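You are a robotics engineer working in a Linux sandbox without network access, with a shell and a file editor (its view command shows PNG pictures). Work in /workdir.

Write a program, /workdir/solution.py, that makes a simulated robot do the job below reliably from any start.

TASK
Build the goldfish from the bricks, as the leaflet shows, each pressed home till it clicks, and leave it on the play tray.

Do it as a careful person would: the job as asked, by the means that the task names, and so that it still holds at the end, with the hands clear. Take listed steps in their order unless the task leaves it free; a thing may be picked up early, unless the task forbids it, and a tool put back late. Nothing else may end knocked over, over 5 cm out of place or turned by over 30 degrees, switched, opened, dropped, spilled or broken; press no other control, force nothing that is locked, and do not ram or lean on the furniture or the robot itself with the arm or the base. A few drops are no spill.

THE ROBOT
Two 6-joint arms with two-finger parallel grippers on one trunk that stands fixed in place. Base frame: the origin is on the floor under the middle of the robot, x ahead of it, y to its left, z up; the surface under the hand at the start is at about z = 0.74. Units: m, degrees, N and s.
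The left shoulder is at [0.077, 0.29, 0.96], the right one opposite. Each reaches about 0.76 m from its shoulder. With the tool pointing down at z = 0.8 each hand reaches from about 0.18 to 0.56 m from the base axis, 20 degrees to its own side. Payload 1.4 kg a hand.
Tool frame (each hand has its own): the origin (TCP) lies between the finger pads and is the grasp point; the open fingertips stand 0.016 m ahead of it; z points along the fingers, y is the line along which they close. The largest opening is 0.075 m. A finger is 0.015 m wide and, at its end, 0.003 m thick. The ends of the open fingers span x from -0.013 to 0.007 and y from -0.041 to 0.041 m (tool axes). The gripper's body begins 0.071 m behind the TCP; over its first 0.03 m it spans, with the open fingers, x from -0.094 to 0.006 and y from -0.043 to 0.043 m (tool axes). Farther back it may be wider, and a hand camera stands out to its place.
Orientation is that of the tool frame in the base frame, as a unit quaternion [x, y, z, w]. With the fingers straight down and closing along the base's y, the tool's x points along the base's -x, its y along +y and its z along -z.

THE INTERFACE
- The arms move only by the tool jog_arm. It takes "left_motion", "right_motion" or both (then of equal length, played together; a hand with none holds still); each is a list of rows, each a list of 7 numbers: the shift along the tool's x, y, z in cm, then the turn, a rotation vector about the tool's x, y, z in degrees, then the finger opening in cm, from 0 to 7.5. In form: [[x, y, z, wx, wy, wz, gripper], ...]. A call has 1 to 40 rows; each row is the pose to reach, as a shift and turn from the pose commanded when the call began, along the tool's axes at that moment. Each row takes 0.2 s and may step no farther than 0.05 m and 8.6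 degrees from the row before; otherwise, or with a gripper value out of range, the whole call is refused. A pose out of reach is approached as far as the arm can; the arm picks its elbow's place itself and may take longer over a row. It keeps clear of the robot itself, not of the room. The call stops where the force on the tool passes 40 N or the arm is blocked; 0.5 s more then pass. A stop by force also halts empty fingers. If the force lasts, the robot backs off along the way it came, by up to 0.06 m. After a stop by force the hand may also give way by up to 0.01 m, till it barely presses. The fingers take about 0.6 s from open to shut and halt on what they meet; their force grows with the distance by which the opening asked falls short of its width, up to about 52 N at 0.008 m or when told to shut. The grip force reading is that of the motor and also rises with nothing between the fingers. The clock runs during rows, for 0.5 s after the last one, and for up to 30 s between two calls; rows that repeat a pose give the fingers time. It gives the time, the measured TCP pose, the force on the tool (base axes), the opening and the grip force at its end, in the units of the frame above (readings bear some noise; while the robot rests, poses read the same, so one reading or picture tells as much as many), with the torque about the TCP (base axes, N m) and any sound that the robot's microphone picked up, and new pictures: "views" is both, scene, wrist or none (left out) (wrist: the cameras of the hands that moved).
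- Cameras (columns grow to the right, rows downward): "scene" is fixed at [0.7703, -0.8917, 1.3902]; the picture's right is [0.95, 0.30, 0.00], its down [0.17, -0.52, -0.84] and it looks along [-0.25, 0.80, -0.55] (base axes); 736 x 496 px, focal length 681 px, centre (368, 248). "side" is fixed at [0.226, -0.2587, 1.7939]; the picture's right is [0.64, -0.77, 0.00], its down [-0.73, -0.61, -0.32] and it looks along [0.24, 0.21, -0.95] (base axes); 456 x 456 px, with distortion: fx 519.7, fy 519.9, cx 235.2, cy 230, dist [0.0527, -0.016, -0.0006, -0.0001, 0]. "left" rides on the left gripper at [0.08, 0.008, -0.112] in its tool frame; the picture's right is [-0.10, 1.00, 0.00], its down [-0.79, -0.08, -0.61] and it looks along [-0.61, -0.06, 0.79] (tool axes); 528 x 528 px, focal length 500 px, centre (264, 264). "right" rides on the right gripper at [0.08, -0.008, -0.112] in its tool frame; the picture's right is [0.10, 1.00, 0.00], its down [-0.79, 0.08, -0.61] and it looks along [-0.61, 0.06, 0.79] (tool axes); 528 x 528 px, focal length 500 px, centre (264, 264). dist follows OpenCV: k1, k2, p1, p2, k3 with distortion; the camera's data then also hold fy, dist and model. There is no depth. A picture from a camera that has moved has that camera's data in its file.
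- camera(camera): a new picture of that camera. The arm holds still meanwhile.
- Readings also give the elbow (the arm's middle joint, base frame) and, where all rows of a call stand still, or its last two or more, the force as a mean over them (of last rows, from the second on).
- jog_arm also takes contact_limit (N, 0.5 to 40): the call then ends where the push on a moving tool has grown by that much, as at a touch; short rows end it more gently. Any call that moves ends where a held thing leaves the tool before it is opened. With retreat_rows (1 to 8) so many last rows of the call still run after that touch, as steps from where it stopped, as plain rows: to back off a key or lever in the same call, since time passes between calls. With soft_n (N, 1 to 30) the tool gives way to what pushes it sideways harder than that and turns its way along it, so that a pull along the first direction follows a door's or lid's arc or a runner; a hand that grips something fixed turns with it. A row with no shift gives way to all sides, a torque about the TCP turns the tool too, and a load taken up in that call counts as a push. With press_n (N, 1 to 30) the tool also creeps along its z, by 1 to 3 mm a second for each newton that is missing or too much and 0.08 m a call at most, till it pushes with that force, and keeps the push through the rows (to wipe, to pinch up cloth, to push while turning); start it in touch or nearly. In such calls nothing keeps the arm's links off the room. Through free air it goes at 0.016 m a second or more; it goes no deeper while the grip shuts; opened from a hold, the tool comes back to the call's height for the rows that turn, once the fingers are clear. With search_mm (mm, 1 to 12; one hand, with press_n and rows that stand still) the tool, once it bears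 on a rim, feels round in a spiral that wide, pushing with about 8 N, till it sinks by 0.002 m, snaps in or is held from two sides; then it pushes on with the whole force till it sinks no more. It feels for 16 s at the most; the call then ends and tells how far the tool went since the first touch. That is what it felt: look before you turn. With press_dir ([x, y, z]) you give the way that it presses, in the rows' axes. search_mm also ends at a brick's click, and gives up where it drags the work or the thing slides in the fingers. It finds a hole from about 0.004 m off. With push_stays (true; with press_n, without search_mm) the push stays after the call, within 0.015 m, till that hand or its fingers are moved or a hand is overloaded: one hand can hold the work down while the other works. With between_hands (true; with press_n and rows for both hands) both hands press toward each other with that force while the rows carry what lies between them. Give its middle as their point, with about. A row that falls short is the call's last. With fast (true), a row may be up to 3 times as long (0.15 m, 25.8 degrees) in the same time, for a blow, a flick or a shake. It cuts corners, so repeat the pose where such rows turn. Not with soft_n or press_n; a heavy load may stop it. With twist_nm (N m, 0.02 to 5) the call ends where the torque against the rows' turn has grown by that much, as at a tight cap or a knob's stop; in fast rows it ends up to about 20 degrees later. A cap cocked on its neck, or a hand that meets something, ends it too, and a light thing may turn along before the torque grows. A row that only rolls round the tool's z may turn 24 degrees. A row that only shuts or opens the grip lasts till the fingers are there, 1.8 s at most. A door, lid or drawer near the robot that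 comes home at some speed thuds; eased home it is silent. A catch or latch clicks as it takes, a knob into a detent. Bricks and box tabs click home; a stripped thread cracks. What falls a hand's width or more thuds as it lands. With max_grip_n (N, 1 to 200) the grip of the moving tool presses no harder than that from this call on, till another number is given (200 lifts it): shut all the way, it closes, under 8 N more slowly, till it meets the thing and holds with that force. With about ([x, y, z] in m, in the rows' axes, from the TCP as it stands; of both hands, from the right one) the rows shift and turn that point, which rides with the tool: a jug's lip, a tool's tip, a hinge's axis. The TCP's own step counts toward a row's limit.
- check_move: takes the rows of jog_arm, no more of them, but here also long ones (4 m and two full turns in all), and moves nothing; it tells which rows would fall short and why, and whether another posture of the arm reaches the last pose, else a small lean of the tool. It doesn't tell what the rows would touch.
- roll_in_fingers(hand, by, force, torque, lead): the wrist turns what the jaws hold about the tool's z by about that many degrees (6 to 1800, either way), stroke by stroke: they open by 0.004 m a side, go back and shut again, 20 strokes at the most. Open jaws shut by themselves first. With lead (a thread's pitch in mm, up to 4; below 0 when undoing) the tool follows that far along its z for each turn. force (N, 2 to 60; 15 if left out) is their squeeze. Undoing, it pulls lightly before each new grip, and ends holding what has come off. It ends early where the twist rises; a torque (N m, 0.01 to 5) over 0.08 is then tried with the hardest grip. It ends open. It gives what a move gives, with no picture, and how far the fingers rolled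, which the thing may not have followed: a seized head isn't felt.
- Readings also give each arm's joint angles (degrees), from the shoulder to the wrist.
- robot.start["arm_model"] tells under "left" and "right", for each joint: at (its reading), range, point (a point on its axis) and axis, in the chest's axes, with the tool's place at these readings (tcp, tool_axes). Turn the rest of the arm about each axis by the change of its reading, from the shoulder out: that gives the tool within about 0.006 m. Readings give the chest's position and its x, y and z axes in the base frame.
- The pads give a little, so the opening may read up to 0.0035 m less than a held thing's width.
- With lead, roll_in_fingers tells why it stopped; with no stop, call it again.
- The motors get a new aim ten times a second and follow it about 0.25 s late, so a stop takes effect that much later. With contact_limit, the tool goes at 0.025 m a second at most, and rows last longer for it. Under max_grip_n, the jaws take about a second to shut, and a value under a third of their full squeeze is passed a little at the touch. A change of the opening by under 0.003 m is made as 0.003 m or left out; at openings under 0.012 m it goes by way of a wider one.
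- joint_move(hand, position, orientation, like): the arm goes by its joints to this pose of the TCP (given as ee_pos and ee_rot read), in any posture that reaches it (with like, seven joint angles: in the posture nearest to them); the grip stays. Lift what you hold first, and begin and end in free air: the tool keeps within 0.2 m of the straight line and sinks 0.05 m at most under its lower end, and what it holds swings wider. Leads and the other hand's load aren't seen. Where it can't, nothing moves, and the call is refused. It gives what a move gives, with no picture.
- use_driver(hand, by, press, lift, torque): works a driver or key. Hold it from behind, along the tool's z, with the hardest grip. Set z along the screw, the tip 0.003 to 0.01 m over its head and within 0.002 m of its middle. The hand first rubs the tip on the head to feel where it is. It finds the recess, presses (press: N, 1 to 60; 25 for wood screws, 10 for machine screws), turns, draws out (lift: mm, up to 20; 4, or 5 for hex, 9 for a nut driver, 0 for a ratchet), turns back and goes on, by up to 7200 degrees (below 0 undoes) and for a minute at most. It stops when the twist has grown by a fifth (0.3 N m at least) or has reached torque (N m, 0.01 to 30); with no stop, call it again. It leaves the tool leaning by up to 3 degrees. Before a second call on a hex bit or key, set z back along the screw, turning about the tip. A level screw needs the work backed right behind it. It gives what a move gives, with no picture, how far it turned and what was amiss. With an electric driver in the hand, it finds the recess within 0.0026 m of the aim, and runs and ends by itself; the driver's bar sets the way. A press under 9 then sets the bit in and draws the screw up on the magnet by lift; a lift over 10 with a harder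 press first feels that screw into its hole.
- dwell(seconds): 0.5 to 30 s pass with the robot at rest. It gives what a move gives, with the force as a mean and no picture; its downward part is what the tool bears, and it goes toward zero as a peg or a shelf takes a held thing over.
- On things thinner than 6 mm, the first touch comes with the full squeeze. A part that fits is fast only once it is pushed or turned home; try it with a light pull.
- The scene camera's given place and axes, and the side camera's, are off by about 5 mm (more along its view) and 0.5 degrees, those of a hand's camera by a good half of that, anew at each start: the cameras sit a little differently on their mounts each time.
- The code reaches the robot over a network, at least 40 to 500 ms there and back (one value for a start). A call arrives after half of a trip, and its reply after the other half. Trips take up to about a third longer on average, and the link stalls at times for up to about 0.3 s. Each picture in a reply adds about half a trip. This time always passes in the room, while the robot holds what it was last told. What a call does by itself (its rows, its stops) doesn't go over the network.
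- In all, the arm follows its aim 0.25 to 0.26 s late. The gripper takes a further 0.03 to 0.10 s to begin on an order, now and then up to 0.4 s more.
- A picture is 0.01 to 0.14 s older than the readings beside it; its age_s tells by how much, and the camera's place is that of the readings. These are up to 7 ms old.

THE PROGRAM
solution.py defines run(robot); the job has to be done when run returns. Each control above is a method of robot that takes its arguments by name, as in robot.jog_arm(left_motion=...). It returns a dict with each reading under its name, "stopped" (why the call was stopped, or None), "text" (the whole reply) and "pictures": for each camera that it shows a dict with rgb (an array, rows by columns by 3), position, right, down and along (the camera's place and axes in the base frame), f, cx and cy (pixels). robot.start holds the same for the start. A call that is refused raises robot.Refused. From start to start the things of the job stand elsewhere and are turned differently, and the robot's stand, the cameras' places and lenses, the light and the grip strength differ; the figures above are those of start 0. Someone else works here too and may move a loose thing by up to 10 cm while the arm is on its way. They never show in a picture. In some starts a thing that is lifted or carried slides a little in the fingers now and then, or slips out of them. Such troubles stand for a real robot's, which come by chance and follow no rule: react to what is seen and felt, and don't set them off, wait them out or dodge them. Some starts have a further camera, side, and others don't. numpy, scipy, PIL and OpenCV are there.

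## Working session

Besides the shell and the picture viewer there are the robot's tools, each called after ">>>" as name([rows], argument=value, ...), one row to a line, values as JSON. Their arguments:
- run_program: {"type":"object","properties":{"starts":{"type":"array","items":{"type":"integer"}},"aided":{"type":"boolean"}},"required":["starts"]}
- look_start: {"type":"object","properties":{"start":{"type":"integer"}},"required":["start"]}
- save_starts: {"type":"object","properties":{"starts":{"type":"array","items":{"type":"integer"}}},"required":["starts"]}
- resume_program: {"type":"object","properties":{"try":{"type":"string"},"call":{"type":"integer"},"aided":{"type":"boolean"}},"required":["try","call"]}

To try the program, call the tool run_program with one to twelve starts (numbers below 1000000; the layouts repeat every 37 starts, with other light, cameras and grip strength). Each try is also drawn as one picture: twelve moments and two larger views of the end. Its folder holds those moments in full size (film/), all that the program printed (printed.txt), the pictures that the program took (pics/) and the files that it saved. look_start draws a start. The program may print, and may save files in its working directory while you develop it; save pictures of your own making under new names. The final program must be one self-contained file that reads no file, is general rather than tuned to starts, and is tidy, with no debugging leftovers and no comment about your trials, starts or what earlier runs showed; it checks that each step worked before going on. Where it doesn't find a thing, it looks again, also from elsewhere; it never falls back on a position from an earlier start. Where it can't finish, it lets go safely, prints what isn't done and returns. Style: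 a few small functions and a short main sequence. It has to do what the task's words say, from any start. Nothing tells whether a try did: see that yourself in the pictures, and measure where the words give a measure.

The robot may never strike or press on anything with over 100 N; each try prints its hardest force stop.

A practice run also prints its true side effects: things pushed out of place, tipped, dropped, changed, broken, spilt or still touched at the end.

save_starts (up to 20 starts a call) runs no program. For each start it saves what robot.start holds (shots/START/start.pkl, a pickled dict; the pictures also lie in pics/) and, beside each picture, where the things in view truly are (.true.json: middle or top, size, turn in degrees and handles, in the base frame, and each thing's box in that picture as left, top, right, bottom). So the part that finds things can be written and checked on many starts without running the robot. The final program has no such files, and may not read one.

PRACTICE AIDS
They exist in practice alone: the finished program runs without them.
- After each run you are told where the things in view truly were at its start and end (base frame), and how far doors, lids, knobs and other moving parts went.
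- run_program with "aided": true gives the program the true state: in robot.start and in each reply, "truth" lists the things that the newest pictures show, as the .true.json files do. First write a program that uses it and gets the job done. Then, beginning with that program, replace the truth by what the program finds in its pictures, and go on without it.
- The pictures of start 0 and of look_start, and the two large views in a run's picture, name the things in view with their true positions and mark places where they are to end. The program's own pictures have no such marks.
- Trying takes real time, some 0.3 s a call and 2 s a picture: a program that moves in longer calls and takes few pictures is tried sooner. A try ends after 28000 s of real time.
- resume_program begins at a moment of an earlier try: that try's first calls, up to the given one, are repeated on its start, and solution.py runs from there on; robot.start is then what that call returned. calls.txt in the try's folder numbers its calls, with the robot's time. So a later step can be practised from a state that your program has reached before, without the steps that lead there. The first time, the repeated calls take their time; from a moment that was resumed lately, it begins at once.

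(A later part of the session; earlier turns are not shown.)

```bash
cd /workdir && cat src/z_main.py; cat dev/trace.py dev/tap.py dev/short.py dev/sumr.py dev/ts.sh; ls dev runs | head -150
```

```text
# ---------------------------------------------------------------- the job

PATIENCE, LONGEST = 12, 7200


def fetch(job, step):
    """Picks up the step's brick with a grip that suits its seat, moving it elsewhere first if need be."""
    scene = job.scene
    bricks = [brick for brick in scene.loose if brick.shape is step.shape]
    if not bricks:
        raise Trouble(f"no loose {step.shape.name} is to be seen")
    brick = min(bricks, key=lambda brick: (not brick.astray(), direct_costs(scene, step, brick.pose).min()))
    for _ in range(4):
        job.spot = brick.pose[:3, 3]
        route = lean_of(brick.pose) < 20 and direct_route(scene, step, brick, brick.pose)
        if route:
            grip = route[1]
            step.costs[step.grips.index(grip)] += 0.5
            return take(job, brick, route, lambda tool: grip.by_stud or step.suits(tool, grip.width))
        route, stop = (None, None) if brick.astray() else detour(scene, step, brick)
        route = route or rescue_route(scene, brick)
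        if not route:
            scene.loose = [other for other in scene.loose if norm((other.pose - brick.pose)[:3, 3]) > 0.09]
            raise Trouble(f"the {step.shape.name} can't be gripped where it seems to lie")
        arm = take(job, brick, route)
        brick = put_down(scene, arm, parking_place(scene, arm) if stop is None else stop)
    raise Trouble(f"the {step.shape.name} can't be brought to its seat")


def lay_out(job):
    if not job.scene.loose:
        survey(job)
    shift_plate(job)


def add_brick(job, step):
    if step in job.left_to_do():
        if min(seat_costs(arm, step, job.scene.base).min() for arm in job.arms) > 6:
            shift_plate(job)
        arm = fetch(job, step)
        Seating(job.scene, arm, step).finish()
        job.scene.built.append((step.shape, step.place))
        let_go(job.scene, arm)
    make_fast(job)


def free_hand(job):
    """Lifts the hand clear, finds the model anew and sets down what the hand holds."""
    scene, arm = job.scene, job.arm
    if arm.load and arm.width() > 0.004:
        arm.move(raised(arm.tool(), 0.03))
    else:
        let_go(scene, arm)
    try:
        locate_model(job, arm)
    finally:
        if arm.load:
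            put_down(scene, arm, parking_place(scene, arm))


def recover(job):
    near = [job.arm.tool()[:3, 3], job.spot]
    free_hand(job)
    if missing(job, 0):
        survey(job, near)
    shift_plate(job)


def persist(job, action, *details):
    """Carries an action out, starting over after each setback; tells whether it worked in the end."""
    for setbacks in range(PATIENCE):
        if job.arm.reply['clock'] > LONGEST:
            break
        try:
            if setbacks and job.ready:
                recover(job)
            action(job, *details)
            return True
        except (Trouble, job.robot.Refused) as trouble:
            print(f"Setback: {trouble}")
    return False


def withdraw(job):
    """Sets down what is still held and takes the hand away from the work."""
    for _ in range(3):
        with suppress(Trouble, job.robot.Refused):
            if job.arm.load or job.arm.opening == 0:
                free_hand(job)
            return travel(job.scene, job.arm, resting(job.arm.hand), WIDEST, look=False)


def run(robot):
    job = Job(robot)
    going = persist(job, prepare) and persist(job, lay_out)
    while going and job.left_to_do():
        going = persist(job, add_brick, job.next_step())
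    if job.scene:
        withdraw(job)
    if job.left_to_do():
        print("Not done; still to be fitted:", ', '.join(shape.name for shape in job.wanted()))
    elif job.unclicked() > 0:
        print(f"All bricks are in place, but {job.unclicked()} of them weren't heard to click.")
    else:
        print("The goldfish is built.")
import sys as _sys, copy as _copy
_G = globals(); _R = {}
def say(*a): print(len(_R['r'].log) - 1, *a, flush=True, file=_R['f'])
def _wrap(owner, name, after=None, before=None):
    f = owner[name] if isinstance(owner, dict) else getattr(owner, name)
    def g(*a, **k):
        if before: before(*a, **k)
        try: r = f(*a, **k)
        except Trouble as e:
            if not getattr(e, 'told', 0): e.told = 1; say('TROUBLE in', name, e)
            raise
        if after: after(r, *a, **k)
        return r
    if isinstance(owner, dict): owner[name] = g
    else: setattr(owner, name, g)
def xy(p): return None if p is None else np.r_[p[:3, 3] * 1000, yaw_of(p), lean_of(p)].round(1)
def _state(job):
    sc = job.scene; sh = [s for s, _ in LEAFLET]
    if sc is None: return None
    return dict(tray=sc.tray, base=sc.base, built=[(sh.index(s), p) for s, p in sc.built[1:]], loose=[(sh.index(b.shape), b.pose, b.score) for b in sc.loose], hand=job.arm and job.arm.hand, merit=sc.merit,
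                arms={a.hand: dict(error=a.error, offset=a.offset.copy(), mount=a.mount, command=a.command, opening=a.opening, clicks=a.clicks, lags=a.lags.copy(), load=a.load and (sh.index(a.load.shape), a.load.pose, a.load.score)) for a in job.arms})
def _note(tag): _R['r'].note(tag, _state(_R['job']))
_wrap(Job, '__init__', lambda r, job, robot: _R.update(job=job))
_wrap(Arm, 'view', lambda r, a: _note('view'))
_wrap(Arm, 'play', lambda r, a, *x, **k: [say('   ', l) for l in extra(a.reply)[0] if not l.startswith('stops so')])
_wrap(Arm, 'level', lambda r, a, *x: say('level', a.hand, mm(frame(a.error))[3:], a.offset * 1e3, xy(r)))
_wrap(_G, 'fit', lambda r, *a, **k: _R.update(merit=round(r[1], 2)))
_wrap(_G, 'calibrate', lambda r, *a: say('mount', mm(r[0]), round(r[1], 2)))
_wrap(_G, 'find_tray', lambda r, *a: say('tray', xy(r[0]), round(r[1], 2)))
_wrap(_G, 'find_model', lambda r, *a: say('find_model', xy(r[0]), round(r[1], 2)))
_wrap(_G, 'note_bricks', lambda r, job, *a, **k: say('noted', job.arm.hand, len(job.scene.loose), 'of', len(job.left_to_do()), [(b.shape.name, round(float(b.score), 2)) for b in job.scene.loose if b.score < .68]))
_wrap(_G, 'see_brick', lambda r, sc, v, b, pose, wide: say('  see', b.shape.name, mm(inv(pose) @ r), _R['merit']))
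_wrap(_G, 'see_model'); _wrap(_G, 'see_load', lambda r, a, *x: say('    load', mm(inv(_R['lp']) @ a.load.pose), round(a.load.score, 2)), lambda a, *x: _R.update(lp=a.load.pose)); _wrap(_G, 'recover', None, lambda j: (_note('recover'), say('RECOVER'))); _wrap(_G, 'fetch'); _wrap(_G, 'travel')
_wrap(_G, 'straddle', lambda r, sc, a, grip, *x: say('  straddled', mm(inv(grip.pose) @ inv(r) @ a.tool())))
_wrap(_G, 'take', lambda a, job, b, route, *x: say('  held', mm(route[1].pose @ a.load.pose), round(a.load.score, 2), a.width()),
      lambda job, b, route, *x: say(' take', b.shape.name, route[0].hand, 'yaw', round(yaw_of(route[1].pose @ flat(0, 0, 0, 90)) - 90), 'tilt', route[1].tilt, 'tip', route[1].tip * 1000, 'at', xy(route[2])))
_wrap(_G, 'put_down', None, lambda sc, a, pose, *x: say(' put_down', xy(pose)))
_wrap(_G, 'shift_plate', lambda r, job: say('plate', xy(job.scene.base)))
_wrap(_G, 'add_brick', lambda r, job, st: say('DONE', len(job.scene.built) - 1, 'unclicked', job.unclicked(), 'merit', round(job.scene.merit, 2), 'clock', job.arm.reply['clock'], 'real', round(time.time() - _R['r'].t0)),
      lambda job, st: (_note('step'), say('STEP', len(job.scene.built), st.shape.name)))
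def _look(r, s, *a, **k):
    say('   ', _sys._getframe(2).f_code.co_name[:7].ljust(7), np.array([s.out * 1e3, s.across * 1e3, s.up * 1e3, s.gap * 1e3, s.turned, lean_of(inv(s.seat) @ s.brick)]), 'd', round(s.depth * 1e3, 2), 'm', round(s.arm.load.score, 2), round(s.scene.merit, 2), 'F', (s.arm.reply.get(s.arm.hand + '_mean force') or s.arm.value('ft_force'))[2])
_wrap(Seating, 'look', _look)
_wrap(Seating, 'come_near', lambda r, s: say('  attempt aim', round(s.aim * 1e3, 1), round(s.drift * 1e3, 2), 'away', s.arm.axes() @ s.away, 'side', s.side, 'q', s.arm.joints().round()))
_wrap(_G, 'tamp', lambda r, job, st, f: say(' tamped', st.shape.name, r, 'unclicked', job.unclicked()))
_wrap(_G, 'feel_for_stud', lambda r, a: say('  felt', a.width()))
_wrap(_G, 'rescue_route', lambda r, *a: say('  rescue')); _wrap(_G, 'prepare'); _wrap(_G, 'check_latest'); _wrap(Seating, 'find_seat'); _wrap(_G, 'free_hand')
_wrap(_G, 'note_strays', lambda r, job, v: say('strays', [(b.shape.name, round(float(b.score), 2), xy(b.pose)) for b in job.scene.loose if b.astray() or b.score < .7]))
_run = run
def run(robot):
    robot = _R['r'] = Tap(robot); _R['f'] = open('trace.txt', 'w')
    try: _run(robot)
    except Exception: traceback.print_exc(file=_sys.stdout)
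    finally: robot.save(); print('BUILT', _R['job'].scene and len(_R['job'].scene.built) - 1)


import pickle, time, traceback
class Tap:
    """dev only: records every call"""
    def __init__(s, robot):
        s._r, s.start, s.Refused, s.t0 = robot, robot.start, robot.Refused, time.time()
        s.log = [('start', {}, s.slim(robot.start), 0, 0)]; s.notes = []
    def slim(s, r):
        return {**r, 'pictures': {k: {a: b for a, b in p.items() if a != 'rgb'} for k, p in (r.get('pictures') or {}).items()}}
    def __getattr__(s, name):
        def call(**kw):
            t = time.time(); r = getattr(s._r, name)(**kw); s.log.append((name, kw, s.slim(r), t - s.t0, time.time() - t)); return r
        return call
    def note(s, *a): s.notes.append((len(s.log) - 1,) + a)
    def save(s):
        pickle.dump((s.log, s.notes), open('log.pkl', 'wb'))
        print('real time', round(time.time() - s.t0), 'in calls', round(sum(l[4] for l in s.log)), 'calls', len(s.log), 'pictures', sum(len(l[2]['pictures']) for l in s.log), 'clock', s.log[-1][2].get('clock'))
np.set_printoptions(precision=2, suppress=True, linewidth=170)
def mm(T): 
    e = untwist(T); return np.r_[e[:3] * 1000, np.degrees(e[3:])]
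def extra(r): return [l for l in r['text'].split('\n') if not l.startswith(('left_', 'right_', 'chest', 'clock', 'left joints', 'right joints'))], r['stopped']
PATIENCE = 6
import sys,glob,re
for d in sorted(glob.glob(f'/workdir/runs/{sys.argv[1]}*')):
    L=open(d+'/trace.txt').read().split('\n'); out=[]; att=0; c0=None; tr=[]
    for l in L:
        w=l.split()
        if len(w)<2: continue
        if w[1]=='STEP' and c0 is None: c0=int(w[0])
        if w[1]=='attempt': att+=1
        if w[1]=='TROUBLE': tr.append(f'{w[0]}:'+' '.join(w[3:])[:70])
        if w[1]=='DONE': out.append(f'{w[2]}@{c0}:{int(w[0])-c0}'+'*'*(att-1)); att=0; c0=None
    print(d.split('/')[-1],' '.join(out)); print('    ',' | '.join(tr))
#!/bin/sh
# seating lines only; runs of line_up shortened to the last
/workdir/dev/tr.sh $1 $2 $3 | grep -v ' see \|stops so far\|straddled' | sed 's/ m 0\.[0-9]* 0\.[0-9]*//' | awk '{ if ($2=="line_up") {n++; l=$0} else { if (n) print l, "x" n; n=0; print } }' | cut -c1-105
dev:
arm0.py
c_arm_old.py
common.py
e1.py
e10.py
e11.py
e12.py
e13.out
e13.py
e14.py
e15.py
e16.py
e17.py
e18.py
e19.py
e2.pkl
e2.py
e20.py
e21.py
e22.py
e23.py
e24.py
e25.py
e26.py
e3.py
e30.py
e31.py
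e32.py
e33.py
e34.py
e35.py
e36.py
e37.py
e4.py
e40.py
e41.py
e42.py
e43.py
e44.py
e45.py
e5.py
e6.py
e7.py
e8.py
e9.py
ed.py
kin.py
leaf.pkl
lg.py
lint.py
m1.py
m10.py
m2.py
m3.py
m4.py
m5.py
m6.py
m7.py
m8.py
m9.pkl
m9.py
m_0.png
m_1.png
m_2.png
mkset.py
mounts.pkl
o0
o1
p20.py
p21.py
p22.py
p23.py
short.py
show.py
solution.py
src_015
src_016
src_017
src_018
sumr.py
tap.py
tr.sh
trace.py
ts.sh
v.png
v0.png
v1.png
v2.png
views.pkl
vis0.py
x2.py
x3.py
x4.py
x5.py
x6.py
x7.py

runs:
013_start103
013_start29
013_start66
014_start103
014_start140
014_start66
015_start0
015_start13
015_start140
016_start370
016_start371
016_start373
016_start375
016_start378
016_start383
016_start390
016_start399
017_start29
017_start408
017_start409
017_start412
017_start413
017_start415
017_start420
017_start425
017_start427
017_start430
017_start431
017_start443
018_start446
018_start448
018_start449
018_start450
018_start457
018_start462
018_start464
018_start465
018_start468
018_start475
018_start479
018_start480
```

```bash
cd /workdir && python dev/sumr.py 018; cat dev/tr.sh; dev/ts.sh 018_start450 323 526 | head -130
```

```text
018_start446 1@18:16 2@34:18 3@52:25* 4@77:19 5@96:42 6@138:28 7@166:25 8@191:19 9@210:14 10@224:16 11@240:30 12@270:18 13@288:25 14@313:28 15@341:28 16@369:21* 17@390:35
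     105:travel the right arm didn't get where it was sent
018_start448 1@16:13 2@29:23 3@52:15 4@67:39** 5@106:19 6@125:23 7@148:16 8@164:27 9@191:30 10@221:25 11@246:14 12@260:106** 13@366:67** 14@433:37** 15@470:23 16@493:33* 17@526:36
     191:fetch the orange 2x3 plate can't be gripped where it seems to lie | 268:see_model the base plate isn't where it was | 283:free_hand the base plate isn't to be seen | 324:see_model the base plate isn't where it was | 327:see_model the base plate isn't where it was | 333:see_model the base plate isn't where it was | 368:see_brick the white 1x2 brick isn't where it was | 373:see_brick the white 1x2 brick isn't where it was | 378:see_brick the white 1x2 brick isn't where it was | 383:see_brick the white 1x2 brick isn't where it was
018_start449 1@20:15 2@35:20 3@55:18 4@73:80 5@153:17 6@170:15 7@185:20 8@205:13
     117:fetch the white 2x4 plate can't be brought to its seat | 221:see_brick the orange 2x3 plate isn't where it was | 227:see_brick the orange 2x3 plate isn't where it was | 233:see_brick the orange 2x3 plate isn't where it was | 239:see_brick the orange 2x3 plate isn't where it was | 245:see_brick the orange 2x3 plate isn't where it was | 251:see_brick the orange 2x3 plate isn't where it was
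018_start450 1@23:21 2@44:20 3@64:14 4@78:28* 5@106:16 6@122:21 7@143:20 8@163:35** 9@198:24 10@222:18 11@240:33 12@273:33* 13@306:17 14@323:203********** 15@526:45 16@571:21* 17@592:20
     494:add_brick the black 1x1 round brick didn't go onto its studs
018_start457 1@14:15 2@29:24 3@53:18 4@71:32 5@103:18 6@121:20 7@141:21 8@162:30 9@192:30 10@222:30 11@252:15
     81:find_seat the seat isn't to be made out | 303:play the right arm was stopped: stopped in row 5 (right hand): the for | 305:see_model the base plate isn't where it was | 310:see_model the base plate isn't where it was | 313:check_latest the red 2x2 sloped brick hasn't stayed on its studs | 332:see_model the base plate isn't where it was | 346:see_model the base plate isn't where it was | 360:see_model the base plate isn't where it was
018_start462 1@24:34 2@58:20 3@78:16* 4@94:32 5@126:18 6@144:16 7@160:17 8@177:24 9@201:19 10@220:42 11@262:17 12@279:40** 13@319:30 14@349:45 15@394:38 16@432:29 17@461:14
     33:find_seat the seat isn't to be made out | 222:see_brick the orange 2x2 sloped brick isn't where it was
018_start464 1@20:13 2@33:26 3@59:11 4@70:24 5@94:27 6@121:18 7@139:13 8@152:27 9@179:26 10@205:26 11@231:18 12@249:50 13@299:33 14@332:27 15@359:98*****
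     333:see_brick the black 1x1 round brick isn't where it was | 339:see_model the base plate isn't where it was | 459:see_brick the red 2x3 sloped brick isn't where it was | 465:see_brick the red 2x3 sloped brick isn't where it was | 471:see_brick the red 2x3 sloped brick isn't where it was | 477:see_brick the red 2x3 sloped brick isn't where it was | 483:see_brick the red 2x3 sloped brick isn't where it was | 489:see_brick the red 2x3 sloped brick isn't where it was
018_start465 1@17:16 2@33:15 3@48:13 4@61:35* 5@96:27 6@123:19 7@142:21 8@163:29 9@192:26 10@218:25 11@243:19 12@262:16 13@278:26 14@304:20* 15@324:76** 16@400:44* 17@444:34
     337:take the black 1x1 round brick wasn't gripped squarely | 396:play the right arm was stopped: stopped in row 4 (right hand): the for
018_start468 1@16:12 2@28:31* 3@59:15 4@74:32 5@106:15 6@121:31 7@152:15 8@167:21 9@188:25 10@213:17 11@230:14 12@244:29 13@273:30 14@303:24 15@327:22 16@349:45* 17@394:22
     
018_start475 1@23:27 2@50:19 3@69:18 4@87:58* 5@145:15 6@160:18 7@178:21 8@199:19 9@218:20 10@238:12 11@250:30 12@280:23 13@303:33 14@336:29 15@365:65 16@430:30 17@460:49*
     104:travel the left arm didn't get where it was sent | 386:take the black 1x1 round brick wasn't gripped squarely | 461:see_brick the orange 2x2 sloped brick isn't where it was
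018_start479 1@13:13 2@26:32 3@58:14 4@72:16 5@88:18 6@106:23 7@129:18 8@147:26 9@173:27 10@200:17 11@217:16 12@233:28 13@261:15 14@276:27 15@303:44 16@347:29* 17@376:34
     
018_start480 1@20:27 2@47:41 3@88:13 4@101:21 5@122:15 6@137:34
     47:fetch the light blue 2x3 brick can't be gripped where it seems to lie | 180:look the base plate has moved | 195:travel the right arm didn't get where it was sent | 210:see_model the base plate isn't where it was | 222:see_model the base plate isn't where it was | 234:see_model the base plate isn't where it was | 246:see_model the base plate isn't where it was
#!/bin/sh
awk -v a=$2 -v b=$3 '$1+0>=a && $1+0<=b' /workdir/runs/$1/trace.txt | sed 's/  */ /g; s/\[ /[/g' | cut -c1-150
323 DONE 13 unclicked 0 merit 0.63 clock 794.5 real 1450
323 STEP 14 black 1x1 round brick
323 take black 1x1 round brick right yaw -180 tilt 23 tip [0. 0. 13.34] at [595.7 -184.4 744. -120.1 0. ]
328 load [0.44 -1.45 1.25 1.14 0.64 0. ] 0.64
328 held [2.49 0.2 -1. 1.19 -0.62 0.03] 0.64 0.0142
329 level right [2.32 1.24 0.93] [0.71 -6.33 -2.87] [505. 0.9 744. -93.5 0. ]
329 finish [-1.2 1.44 32.28 32.28 -0.29 1.05] d -1.0 F -0.3
330 come_ne [-5.96 -0.69 8.28 8.26 -0.44 1.25] d -1.0 F 0.3
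330 attempt aim 0.0 0.0 away [-0.53 -0.85 0. ] side -1 q [28. 54. 57. 56. 18. -56.]
333 line_up [-4.23 -0.17 9.83 9.82 -0.31 1.04] d -1.0 F -0.1 x3
334 draw_in [-2.58 -0.12 3.99 3.97 -0.61 1.6 ] d -1.0 F 4.0
335 draw_in [-0.2 -0.37 4.03 4.02 -0.53 1.77] d -1.04 F 2.3
336 press_h [-0.23 -0.26 3.89 3.88 -0.73 1.04] d -1.04 F 15.7
338 draw_in [-0.21 -0.29 3.91 3.91 -0.65 0.92] d -1.04 F 2.7
339 draw_in [-0.15 -0.31 3.9 3.9 -0.6 0.84] d -1.04 F 4.0
340 draw_in [-0.06 -0.2 3.87 3.87 -0.66 0.9 ] d -1.04 F 3.5
341 draw_in [0.17 0.14 3.7 3.7 -0.77 1.07] d -1.04 F 4.9
342 press_h [-0.04 0.4 3.42 3.42 -0.72 1.08] d -1.04 F 15.1
344 draw_in [-0.01 0.39 3.58 3.58 -1.84 1.21] d -1.04 F 2.2
345 draw_in [0.11 0.33 3.69 3.69 -2.19 1.28] d -1.04 F 3.8
346 back_of [0.8 -0.21 10.07 10.07 -1.3 2.22] d -1.04 F -0.9
347 come_ne [-2.27 -0.89 12.98 12.98 -0.43 0.48] d -1.04 F 0.3
347 attempt aim 0.0 0.27 away [-0.5 -0.86 -0. ] side -1 q [28. 56. 52. 59. 18. -57.]
348 line_up [-1.13 -0.07 14.54 14.54 -0.39 0.49] d -1.04 F 0.6 x1
349 draw_in [-3.05 0.12 4.01 3.99 -0.97 1.31] d -1.04 F 7.5
350 draw_in [-2.44 0.11 4.01 4. -0.98 1.62] d -1.05 F 3.6
351 draw_in [-0.02 0.1 3.61 3.61 -0.99 1.64] d -1.06 F 4.0
352 press_h [0.11 0.39 2.96 2.97 -0.96 1.43] d -1.06 F 17.6
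353 press_h [0.17 0.41 2.9 2.91 -0.9 1.38] d -1.06 F 21.9
354 press_h [0.19 0.4 2.89 2.9 -0.92 1.41] d -1.06 F 22.8
355 press_h [0.2 0.38 2.88 2.89 -0.89 1.37] d -1.06 F 23.8
357 draw_in [-0.03 0.34 3.09 3.09 -1.1 1.62] d -1.06 F 3.9
358 press_h [0.03 0.32 2.97 2.97 -1.03 1.51] d -1.06 F 17.3
359 press_h [0.08 0.33 2.87 2.87 -0.96 1.47] d -1.06 F 22.5
360 press_h [0.06 0.36 2.83 2.83 -1. 1.51] d -1.06 F 22.9
361 press_h [0.06 0.34 2.8 2.8 -1.01 1.52] d -1.06 F 24.2
363 draw_in [-0.14 0.28 3.08 3.08 -1.11 1.67] d -1.06 F 2.5
364 press_h [0.06 0.32 2.84 2.84 -0.95 1.51] d -1.06 F 20.4
365 press_h [0.07 0.34 2.77 2.77 -0.91 1.48] d -1.06 F 24.7
366 press_h [0.07 0.34 2.77 2.77 -0.99 1.58] d -1.06 F 23.5
367 press_h [0.06 0.33 2.77 2.77 -0.96 1.55] d -1.06 F 23.3
369 draw_in [-0.17 0.32 3.01 3.01 -1.26 1.96] d -1.06 F 2.7
370 press_h [0.1 0.32 2.73 2.73 -1. 1.76] d -1.06 F 22.3
371 press_h [0.09 0.27 2.69 2.69 -0.95 1.74] d -1.06 F 23.9
372 press_h [0.08 0.28 2.69 2.7 -1.03 1.82] d -1.06 F 25.0
373 press_h [0.07 0.27 2.68 2.68 -1.06 1.83] d -1.06 F 23.9
375 draw_in [-0.09 0.31 3.15 3.15 -2.11 2.06] d -1.06 F 4.8
376 draw_in [-0.19 0.33 3.29 3.29 -2.76 2.07] d -1.06 F 1.4
377 press_h [-0.15 0.29 2.92 2.92 -2.59 1.73] d -1.06 F 22.5
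378 press_h [-0.14 0.15 2.75 2.75 -1.04 1.46] d -1.06 F 23.2
379 press_h [-0.12 0.15 2.73 2.73 -1.06 1.49] d -1.06 F 23.8
380 press_h [-0.11 0.16 2.73 2.73 -1.06 1.49] d -1.06 F 23.6
382 back_of [1.57 -0.01 15.26 15.26 -0.29 1.75] d -1.06 F -0.6
383 come_ne [0.1 -1.96 16.59 16.58 0.34 1.16] d -1.06 F -0.9
383 attempt aim 0.0 0.2 away [-0.44 -0.9 0. ] side -1 q [28. 60. 44. 64. 19. -61.]
384 sound [-4.24 -2.22 3.86 3.83 0.7 1.77] d -1.06 F 7.1
385 sound [-4.32 -2.43 4.03 4.01 0.74 1.81] d -1.33 F 3.6
386 back_of [-2.72 -2.24 14.14 14.13 -0. 0.98] d -1.33 F -0.5
387 come_ne [-1.14 -3.61 14.69 14.68 0.31 1.09] d -1.33 F -0.1
387 attempt aim 0.0 0.2 away [-0.45 -0.9 -0. ] side -1 q [28. 60. 44. 63. 19. -61.]
391 line_up [-0.68 0.11 15.41 15.4 0.2 1.21] d -1.33 F 0.5 x4
392 draw_in [-1.49 -0.05 4.21 4.21 0.76 1.44] d -1.33 F 4.7
393 draw_in [-1.19 -0.12 4.19 4.19 0.76 1.4 ] d -1.31 F 1.1
394 draw_in [0.71 -0.13 3.53 3.54 1.26 1.66] d -1.0 F 4.5
395 press_h [0.73 -0.09 2.72 2.73 0.42 0.92] d -1.0 F 22.9
396 press_h [0.68 -0.06 2.64 2.65 0.26 0.92] d -1.0 F 24.4
397 press_h [0.67 -0.09 2.65 2.67 0.25 0.91] d -1.0 F 23.0
398 press_h [0.69 -0.11 2.67 2.68 0.29 0.89] d -1.0 F 23.4
400 draw_in [0.81 -0.07 3.16 3.16 0.4 0.9 ] d -1.0 F 2.9
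401 draw_in [0.79 -0.04 3.01 3.02 0.27 1.04] d -1.0 F 2.6
402 draw_in [0.73 -0.06 3.01 3.02 0.22 1.1 ] d -1.0 F 3.3
403 draw_in [0.72 -0.08 3.02 3.03 0.28 1.16] d -1.0 F 3.9
404 draw_in [0.61 -0.03 2.99 3. 0.02 1.22] d -1.0 F 4.1
405 back_of [1.43 0.08 14.53 14.53 1.23 1.62] d -1.0 F -1.0
406 come_ne [-7.52 -4.17 5.48 5.48 0.24 0.64] d -1.0 F -0.1
406 attempt aim 0.0 -0.13 away [-0.47 -0.88 0. ] side -1 q [28. 59. 48. 62. 19. -59.]
407 sound [-3.53 -3.78 3.95 3.92 0.07 0.92] d -1.0 F 5.2
408 sound [-3.57 -3.88 4. 3.99 0.16 0.78] d -1.12 F 4.0
409 back_of [-2.88 -3.78 13.05 13.04 -0.43 2.01] d -1.14 F -0.7
410 come_ne [-7.46 -4.09 5.98 5.97 -0.5 1.46] d -1.14 F -0.3
410 attempt aim 0.3 -0.13 away [-0.47 -0.88 0. ] side -1 q [28. 58. 50. 60. 18. -60.]
413 line_up [-3.23 0.19 8.57 8.56 -0.42 1.49] d -1.14 F 0.1 x3
414 draw_in [-2.46 0.28 4.04 4.03 -0.52 1.82] d -1.14 F 6.4
415 draw_in [-1.91 0.28 4.04 4.03 -0.49 2.13] d -1.14 F 3.8
416 draw_in [-0.93 0.23 3.97 3.96 -0.36 2.12] d -1.09 F 3.8
417 draw_in [-0.9 0.17 3.93 3.93 -0.33 2.09] d -1.09 F 3.6
418 draw_in [2.94 -0.75 3.94 3.94 -0.2 1.58] d -1.09 F 3.4
419 back_of [3.93 -1.27 15.08 15.08 0.5 0.62] d -1.19 F -1.1
420 come_ne [-7.37 -2.92 4.63 4.6 0.16 0.7 ] d -1.19 F 0.4
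420 attempt aim -0.3 -0.52 away [-0.47 -0.88 -0. ] side -1 q [28. 59. 48. 62. 19. -59.]
424 line_up [-3.36 -0.1 13.61 13.6 -0.26 1.11] d -1.19 F -0.7 x4
425 draw_in [-3.55 0.12 4.12 4.1 -0.98 2.37] d -1.19 F 6.8
426 draw_in [-1.23 -0.12 4.1 4.1 -0.69 2.32] d -1.19 F 1.4
427 draw_in [-1.01 -0.09 3.97 3.97 -0.56 2.35] d -1.03 F 3.6
428 draw_in [-0.53 -0.2 3.92 3.92 -0.29 1.95] d -1.03 F 7.2
429 draw_in [1.06 -0.3 3.8 3.8 -0.67 2.56] d -1.03 F 5.7
430 draw_in [0.05 -0.37 3.84 3.84 -0.38 2.23] d -1.03 F 6.2
431 press_h [-0.19 -0.24 3.8 3.79 -0.76 1.43] d -1.03 F 24.3
433 draw_in [-0.45 -0.3 3.8 3.8 -0.68 1.48] d -1.03 F 4.7
434 press_h [-0.35 -0.35 3.8 3.79 -0.49 1.33] d -1.03 F 23.8
436 draw_in [-0.86 -0.4 3.73 3.72 -0.18 1.31] d -1.03 F 3.7
437 back_of [-1.18 -0.48 11.87 11.86 0.32 0.89] d -1.03 F -0.9
438 come_ne [-6.14 -3.53 7.21 7.22 -0.35 1.37] d -1.03 F -0.1
438 attempt aim 0.0 -0.36 away [-0.47 -0.88 0. ] side -1 q [28. 58. 50. 60. 19. -60.]
441 line_up [-2.58 0.5 6.7 6.69 -0.16 1.69] d -1.03 F -0.7 x3
442 draw_in [-1.32 0.53 3.94 3.93 -0.11 1.61] d -1.03 F 5.2
443 draw_in [-1.33 0.41 3.99 3.98 -0.19 1.89] d -1.14 F 2.8
444 draw_in [-1. 0.23 3.96 3.96 -0.07 1.96] d -1.17 F 6.7
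445 draw_in [0.45 -0.28 3.89 3.89 0.03 1.77] d -1.17 F 3.6
446 draw_in [0.48 -0.28 3.87 3.87 0.06 1.81] d -1.17 F 2.8
447 press_h [0.45 -0.23 3.94 3.95 -0.19 1.35] d -1.17 F 22.9
449 draw_in [0.38 -0.25 3.94 3.94 -0.23 1.44] d -1.17 F 5.6
450 draw_in [0.39 -0.28 3.94 3.94 -0.17 1.42] d -1.17 F 3.9
451 draw_in [0.48 -0.29 4. 4. -0.53 1.43] d -1.17 F 6.5
452 back_of [2.21 -0.45 14.83 14.83 0.32 1.76] d -1.17 F -0.8
453 come_ne [-1.37 -3.48 15.18 15.18 0.2 0.76] d -1.17 F -1.2
453 attempt aim 0.6 -0.45 away [-0.46 -0.89 0. ] side -1 q [28. 59. 47. 62. 19. -60.]
455 line_up [-4.31 1.3 11.38 11.36 -0.34 2.13] d -1.17 F -0.5 x2
456 draw_in [-0.32 0.88 4.09 4.09 -0.37 2.08] d -1.17 F 5.2
457 draw_in [-0.34 0.88 4.13 4.13 -0.36 2.1 ] d -1.17 F 3.7
458 draw_in [-0.35 0.79 4.13 4.13 -0.33 2.2 ] d -1.17 F 4.8
459 draw_in [1.1 0.13 4. 4. -0.45 2.15] d -1.17 F 5.3
460 draw_in [-0.06 -0.29 3.62 3.61 -0.51 2.25] d -1.17 F 1.8
461 press_h [0.21 0.15 2.99 3. -0.6 1.73] d -1.17 F 22.6
462 press_h [0.16 0.14 3.01 3.01 -0.72 1.81] d -1.17 F 24.4
463 press_h [0.09 0.18 2.97 2.97 -0.75 1.85] d -1.17 F 23.3
464 press_h [0.11 0.15 2.97 2.97 -0.73 1.83] d -1.17 F 24.7
466 draw_in [-0.09 0.09 3.23 3.23 -0.88 2.05] d -1.17 F 3.5
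467 press_h [0.01 0.13 3.03 3.03 -0.85 1.85] d -1.17 F 22.1
468 press_h [0. 0.12 2.98 2.98 -0.88 1.9 ] d -1.17 F 24.5
```

```bash
cd /workdir && dev/ts.sh 018_start450 469 526 | head -70; cd dev; cat show.py; python show.py -c 018_start450:355,398
```

```text
469 press_h [0.04 0.12 2.96 2.96 -0.87 1.9 ] d -1.17 F 23.8
470 press_h [0.06 0.12 2.95 2.95 -0.82 1.84] d -1.17 F 25.2
472 draw_in [-0.12 0.06 3.26 3.26 -0.8 2.09] d -1.17 F 3.4
473 draw_in [-0.17 0.1 3.24 3.24 -0.83 2.07] d -1.17 F 4.7
474 press_h [0.03 0.15 2.99 2.99 -0.75 1.97] d -1.17 F 21.7
475 press_h [-0.02 0.19 2.91 2.91 -0.88 2.13] d -1.17 F 23.8
476 press_h [0.01 0.17 2.9 2.9 -0.78 2.01] d -1.17 F 24.2
477 press_h [-0. 0.17 2.87 2.87 -0.86 2.09] d -1.17 F 24.1
479 draw_in [-0.09 0.06 3.19 3.19 -0.37 2.36] d -1.17 F 2.3
480 back_of [0.48 0.51 17.56 17.56 0.07 1.85] d -1.17 F -1.1
481 come_ne [-6.53 -2.33 6.72 6.7 -0.43 1.68] d -1.17 F -0.3
481 attempt aim -0.6 -0.64 away [-0.48 -0.88 -0. ] side -1 q [28. 57. 52. 59. 18. -60.]
484 line_up [-2.09 0.14 11.33 11.33 0.3 0.87] d -1.17 F 0.7 x3
485 draw_in [-2.97 0.33 3.96 3.95 -0.25 1.27] d -1.17 F 8.6
486 draw_in [-2.62 0.33 4.01 4. -0.46 1.9 ] d -1.26 F 3.5
487 draw_in [-1.45 0.25 4.02 4.02 -0.38 1.96] d -1.26 F 2.3
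488 draw_in [0.61 -0.35 3.93 3.93 -0.1 1.76] d -1.26 F 3.0
489 draw_in [1.05 -0.39 3.98 3.98 -0.04 1.69] d -1.26 F 2.5
490 draw_in [-0.18 -0.81 3.76 3.76 -0.04 1.73] d -1.29 F 3.7
491 press_h [-0.34 -0.63 3.73 3.72 -0.26 1.14] d -1.29 F 24.1
493 draw_in [-0.71 -0.8 3.73 3.72 -0.31 1.14] d -1.29 F 3.6
494 back_of [-1.36 -0.94 10.86 10.86 0.4 0.78] d -1.29 F -2.3
494 TROUBLE in add_brick the black 1x1 round brick didn't go onto its studs
494 RECOVER
496 find_model [514.3 3.8 748.3 -91.2 0.9] 0.66
496 level right [1.87 2.04 0.91] [0.71 -6.33 -5.28] [513.3 1.7 744. -91.2 0. ]
496 put_down [407.3 -64.4 744. 135. 0. ]
497 load [-0.27 0.03 -0.04 0.23 0.7 -0. ] 0.64
507 plate [474. -16.2 743. -71.2 0.5]
507 STEP 14 black 1x1 round brick
507 take black 1x1 round brick right yaw 0 tilt -5 tip [0. 0. 7.52] at [406.4 -64.7 744. 134.9 0. ]
511 load [0.03 0.7 -0.63 -0.5 0.58 0. ] 0.6
511 held [2.15 0.06 -2.28 0.03 0.27 -3.57] 0.6 0.0144
513 level right [2.5 0.98 0.94] [0.71 -6.33 1.2 ] [472.7 -20. 744. -70. 0. ]
513 finish [2.5 4.39 44.96 44.96 -0.62 0.97] d -0.98 F 0.3
514 come_ne [-3.68 -2.82 12.9 12.89 -0.64 0.39] d -0.98 F 0.6
514 attempt aim 0.0 0.0 away [-0.07 -1. -0. ] side -1 q [24. 55. 56. 67. 2. 92.]
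519 line_up [-2.46 0.2 12.13 12.13 -0.24 1.33] d -0.98 F 0.0 x5
520 draw_in [-3.05 0.24 4.83 4.81 -0.09 1.35] d -0.98 F 6.0
521 draw_in [-2.85 0.04 4.45 4.45 -0.12 1.53] d -0.53 F 3.8
522 draw_in [-0.1 -0.01 2.78 2.78 -0.2 1.5 ] d -0.08 F 2.1
523 heard: click
523 press_h [-0.14 0.03 -0.09 -0.1 -0.36 1.09] d -0.08 F 9.8
526 DONE 14 unclicked 0 merit 0.61 clock 1199.4 real 2656
526 STEP 15 black 1x1 round brick
526 take black 1x1 round brick right yaw -180 tilt 16 tip [0. 0. 21.05] at [602.5 -224.5 744. -180. 0. ]
"""show.py run:call[:k] ... draws the refitted model and the load"""
from common import *
import solution as S
from solution import *
t=[]; Rs={}
args=[a for a in sys.argv[1:] if ':' in a]; plain='-p' in sys.argv; crop='-c' in sys.argv
for arg in args:
    run,calls=arg.split(':'); R=Rs.get(run) or Rs.setdefault(run,load_run(run))
    for i in map(int,calls.split(',')):
        try: v,sc,a=replay(R,i)
        except IndexError:
            c=list(R[0][i][2]['pictures'])[0]; v=View(R[2](i,c)); v.rgb=cv2.resize(v.rgb,(528,400)) if c=='scene' else v.rgb; sc=None
        items=[]
        if not plain and sc:
            p,me=fit_model(v,colour_masks(v,sc.tray),sc.built,sc.base,a.carried())
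            items=[(sc.built,p,(255,255,0),a.carried())]*(me>0)+[(alone(s),q,(0,255,0)) for s,q in a.carried()]
        im=draw(v,items,(132,90,396,290) if crop else (0,0,528,400),2 if crop else 1,1.4)
        t.append(cv2.putText(im,f'{run[-3:]}:{i}',(4,16),0,.5,(255,255,255),1))
sheet(t,3 if len(t)>4 or len(t)==3 else 2)
```

View /workdir/dev/v.png

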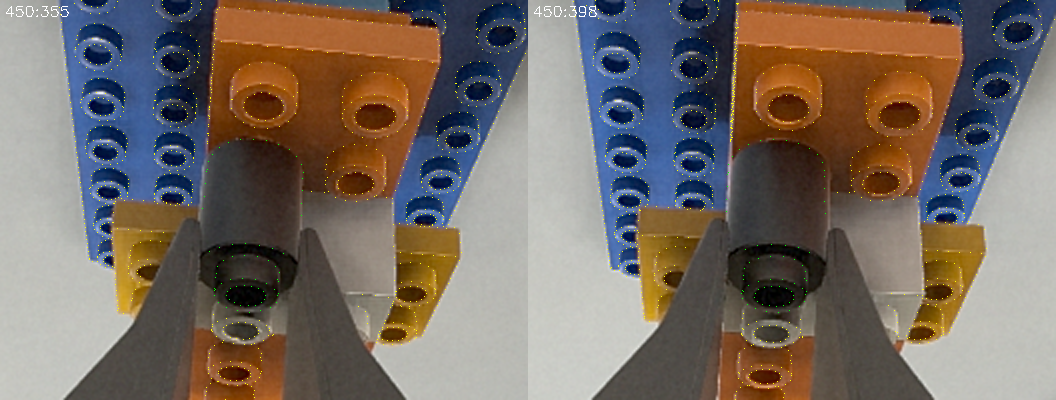

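```bash
cd /workdir && dev/ts.sh 018_start464 359 457 | grep -v "press_h" | head -90; dev/tr.sh 018_start449 73 120 | grep -v ' see ' | head -50
```

```text
359 DONE 14 unclicked 0 merit 0.54 clock 893.2 real 1629
359 STEP 15 black 1x1 round brick
359 take black 1x1 round brick left yaw 0 tilt 2 tip [0. 0. 19.61] at [491.9 113.4 744. -26.3 0. ]
369 felt 0.013
372 load [-1.57 -0.26 -5.6 0.03 0.92 -0.01] 0.65
372 held [-4.52 -0.06 -0.4 0.03 0.92 -0.01] 0.65 0.0079
373 level left [1.36 0.19 2.66] [3.78 -0.45 -1.81] [471.1 -66.2 744. 73.4 0. ]
373 load [1.73 0.21 -3.39 0.6 -0.12 0. ] 0.6
373 finish [18.45 1.55 42.82 42.82 0. 4. ] d 0.0 F -0.1
374 load [1.14 -0.73 -2.48 -1.66 2.13 -0. ] 0.51
374 come_ne [-6.63 1.36 7.9 7.9 -0.41 2.27] d 0.0 F 0.5
374 attempt aim 0.0 0.0 away [-1.25 0.66 0. ] side -1 q [-34. 62. 40. 78. 1. -104.]
379 line_up [-4.82 -0.21 6.66 6.66 -1.94 2.74] d 0.0 F -0.1 x5
380 draw_in [-3.9 -0.2 4.67 4.67 -2.5 2.48] d 0.0 F 2.9
381 draw_in [-3.53 0.01 4.35 4.35 -2.62 2.32] d 0.38 F 3.7
382 draw_in [-0.19 0.51 3.86 3.86 -0.36 3.01] d 0.77 F 2.5
383 heard: pop
385 draw_in [0.82 0.78 4. 4. -0.78 1. ] d 0.77 F 5.3
386 heard: click
386 back_of [1.06 -0.27 15.63 15.62 2.33 2.76] d 0.77 F 0.3
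387 come_ne [0.45 2.98 8.26 8.27 -0.03 2.22] d 0.77 F 0.4
387 attempt aim 0.0 0.3 away [-1.22 0.72 -0. ] side -1 q [-34. 71. 22. 87. 3. -102.]
388 line_up [0.82 0.95 12.9 12.9 -0.22 2.52] d 0.77 F 0.3 x1
389 load [1.35 0.25 -2.8 1.15 1.71 0. ] 0.52
396 line_up [-1.76 -0.1 7.09 7.09 0.4 3.36] d 0.77 F -0.4 x8
397 back_of [-1.65 -0.14 8.86 8.87 0.66 3.36] d 0.77 F 0.1
398 come_ne [-1.85 5.21 13.46 13.49 1.34 3.24] d 0.77 F -0.4
398 attempt aim 0.0 0.3 away [-1.22 0.72 -0.01] side -1 q [-34. 70. 22. 87. 5. -102.]
399 sound [0.67 4.95 17.93 17.94 0.4 4.52] d 0.77 F 6.4
400 sound [0.62 5.04 17.98 17.99 0.27 4.31] d 0.77 F 2.9
401 back_of [-1.75 5.22 19.42 19.43 1.03 4.51] d 0.77 F -1.2
402 load [2.73 -0.25 -4.38 -0.53 1.09 0. ] 0.53
402 come_ne [-3.43 5.08 4. 3.99 0.12 2.93] d 0.77 F -0.6
402 attempt aim 0.0 0.3 away [-1.22 0.71 0. ] side -1 q [-34. 71. 24. 86. 5. -101.]
403 load [2.13 -0.17 -3.17 -0.05 1.18 -0. ] 0.48
405 line_up [-2.72 -0.11 12.17 12.17 0.38 5.55] d 0.77 F 1.3 x3
406 draw_in [-2.75 -0.2 2.65 2.63 -0.11 5.21] d 0.77 F 1.0
407 back_of [-4.78 -0.92 7.62 7.6 1.34 5.7 ] d -0.85 F 0.5
408 come_ne [-3.21 4.94 5.5 5.49 -0.53 4.45] d -0.85 F -0.5
408 attempt aim 0.3 0.04 away [-1.22 0.71 0. ] side -1 q [-35. 70. 24. 86. 7. -100.]
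409 load [2.3 0.13 -3.29 0.57 1.45 -0.01] 0.47
411 line_up [-4.72 -0.05 9.02 8.94 -0.3 5.5 ] d -0.85 F 0.4 x3
412 draw_in [-5.29 -0.13 3.75 3.72 0.17 5.37] d -0.85 F 7.4
413 draw_in [-5.06 -0.27 4.09 4.05 0.66 5.44] d -1.19 F 8.9
414 draw_in [-4.78 -0.61 4.07 4.01 -0.62 4.97] d -1.19 F 20.6
415 back_of [-4.51 -0.72 10.93 10.91 -1.44 4.83] d -1.18 F -1.7
416 come_ne [0.33 2.23 11.14 11.14 -0.69 3.59] d -1.18 F -0.3
416 attempt aim -0.3 -0.17 away [-1.23 0.69 0. ] side -1 q [-36. 71. 22. 87. 8. -102.]
418 line_up [0.39 1.44 18.62 18.63 -1.41 3.4 ] d -1.18 F 2.0 x2
419 load [1.33 -0.41 -2.21 -1.07 1.2 0. ] 0.48
424 line_up [-3.69 -0.32 10.39 10.37 -1.24 4.41] d -1.18 F 0.5 x6
425 draw_in [-2.39 -0.31 3.88 3.86 -1.12 4.66] d -1.18 F 4.4
426 draw_in [-2.06 -0.39 4.03 4.02 -0.97 4.44] d -1.35 F 3.0
427 draw_in [-1.1 -0.36 3.94 3.94 -0.88 4.61] d -1.35 F 3.0
428 draw_in [0.38 -0.84 3.68 3.68 -1.28 4.48] d -1.43 F 1.7
429 load [1.28 0.13 -1.63 0.45 0.5 0. ] 0.41
429 draw_in [0.61 -1.23 0.05 0.05 -1.32 4.55] d -1.43 F 2.1
430 heard: pop
438 heard: click
440 tamped black 1x1 round brick True unclicked 1
448 tamped black 1x1 round brick True unclicked 1
452 heard: click
457 tamped white 1x2 brick True unclicked 0
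457 DONE 15 unclicked 0 merit 0.5 clock 1090.4 real 2048
457 STEP 16 red 2x3 sloped brick
457 take red 2x3 sloped brick left yaw 90 tilt 42 tip [0. 0. 5.21] at [666.9 53. 744. -109.6 0. ]
73 DONE 3 unclicked 0 merit 0.62 clock 223.5 real 420
73 STEP 4 white 2x4 plate
73 rescue
73 take white 2x4 plate right yaw -90 tilt 20 tip [-0. -0.89 0.76] at [618.7 -240.9 744. 103.4 0. ]
79 straddled [-0.94 -0.14 -2.03 -0.43 0.56 -0.15]
81 load [-0.13 -0.49 1.13 0.34 0.02 0.25] 0.52
81 held [-0.07 -0.01 -2.15 -0.12 0.24 -0.01] 0.52 0.0624
81 put_down [613.4 -234.2 744. 90. 0. ]
82 load [0.06 -0.15 -0.13 0.01 -0.17 0.07] 0.57
85 rescue
85 take white 2x4 plate right yaw -90 tilt 20 tip [-0. -0.89 0.76] at [612.4 -236. 744. 90. 0. ]
90 straddled [-2.07 0.29 -1.69 -0.4 0.04 0.05]
92 load [0.83 -0.51 0.97 0.23 0.03 0.03] 0.55
92 held [-0.05 1.29 -2.33 0.29 0.31 -0.04] 0.55 0.0624
92 put_down [613.4 -234.2 744. 90. 0. ]
93 load [0.02 -0. -0.03 0.11 -0.1 0.14] 0.56
96 rescue
96 take white 2x4 plate right yaw -90 tilt 20 tip [-0. -0.89 0.76] at [613. -235.9 744. 89.9 0. ]
100 straddled [-2.36 -0.71 -1.5 -0.2 0.36 0.22]
102 load [-1.6 -0.43 0.91 -0.23 -0.28 0.27] 0.56
102 held [-0.02 1.41 -2.08 -0.48 -0.11 0.54] 0.56 0.0624
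102 put_down [613.4 -234.2 744. 120. 0. ]
103 load [0. 0.18 0.05 0.41 0.11 -0.21] 0.55
106 rescue
106 take white 2x4 plate right yaw -90 tilt 20 tip [-0. -0.89 0.76] at [614. -233.6 744. 119.9 0. ]
111 straddled [-0.32 0.6 -2.36 -0.27 0.75 0.16]
113 load [0.16 0.72 1.9 0.78 -0.13 -0.12] 0.54
113 held [-0.07 -0.24 -2.17 0.03 0.19 -0.07] 0.54 0.0624
113 put_down [613.4 -234.2 744. 90. 0. ]
114 load [0.05 -0.13 -0.07 -0.2 -0.24 0.25] 0.54
117 TROUBLE in fetch the white 2x4 plate can't be brought to its seat
117 RECOVER
120 find_model [512.9 46. 747.8 102. 0.4] 0.61
120 level right [1.21 2.53 -3.28] [0.66 -6.6 -9.1 ] [512.6 45.2 744. 102. 0. ]
```

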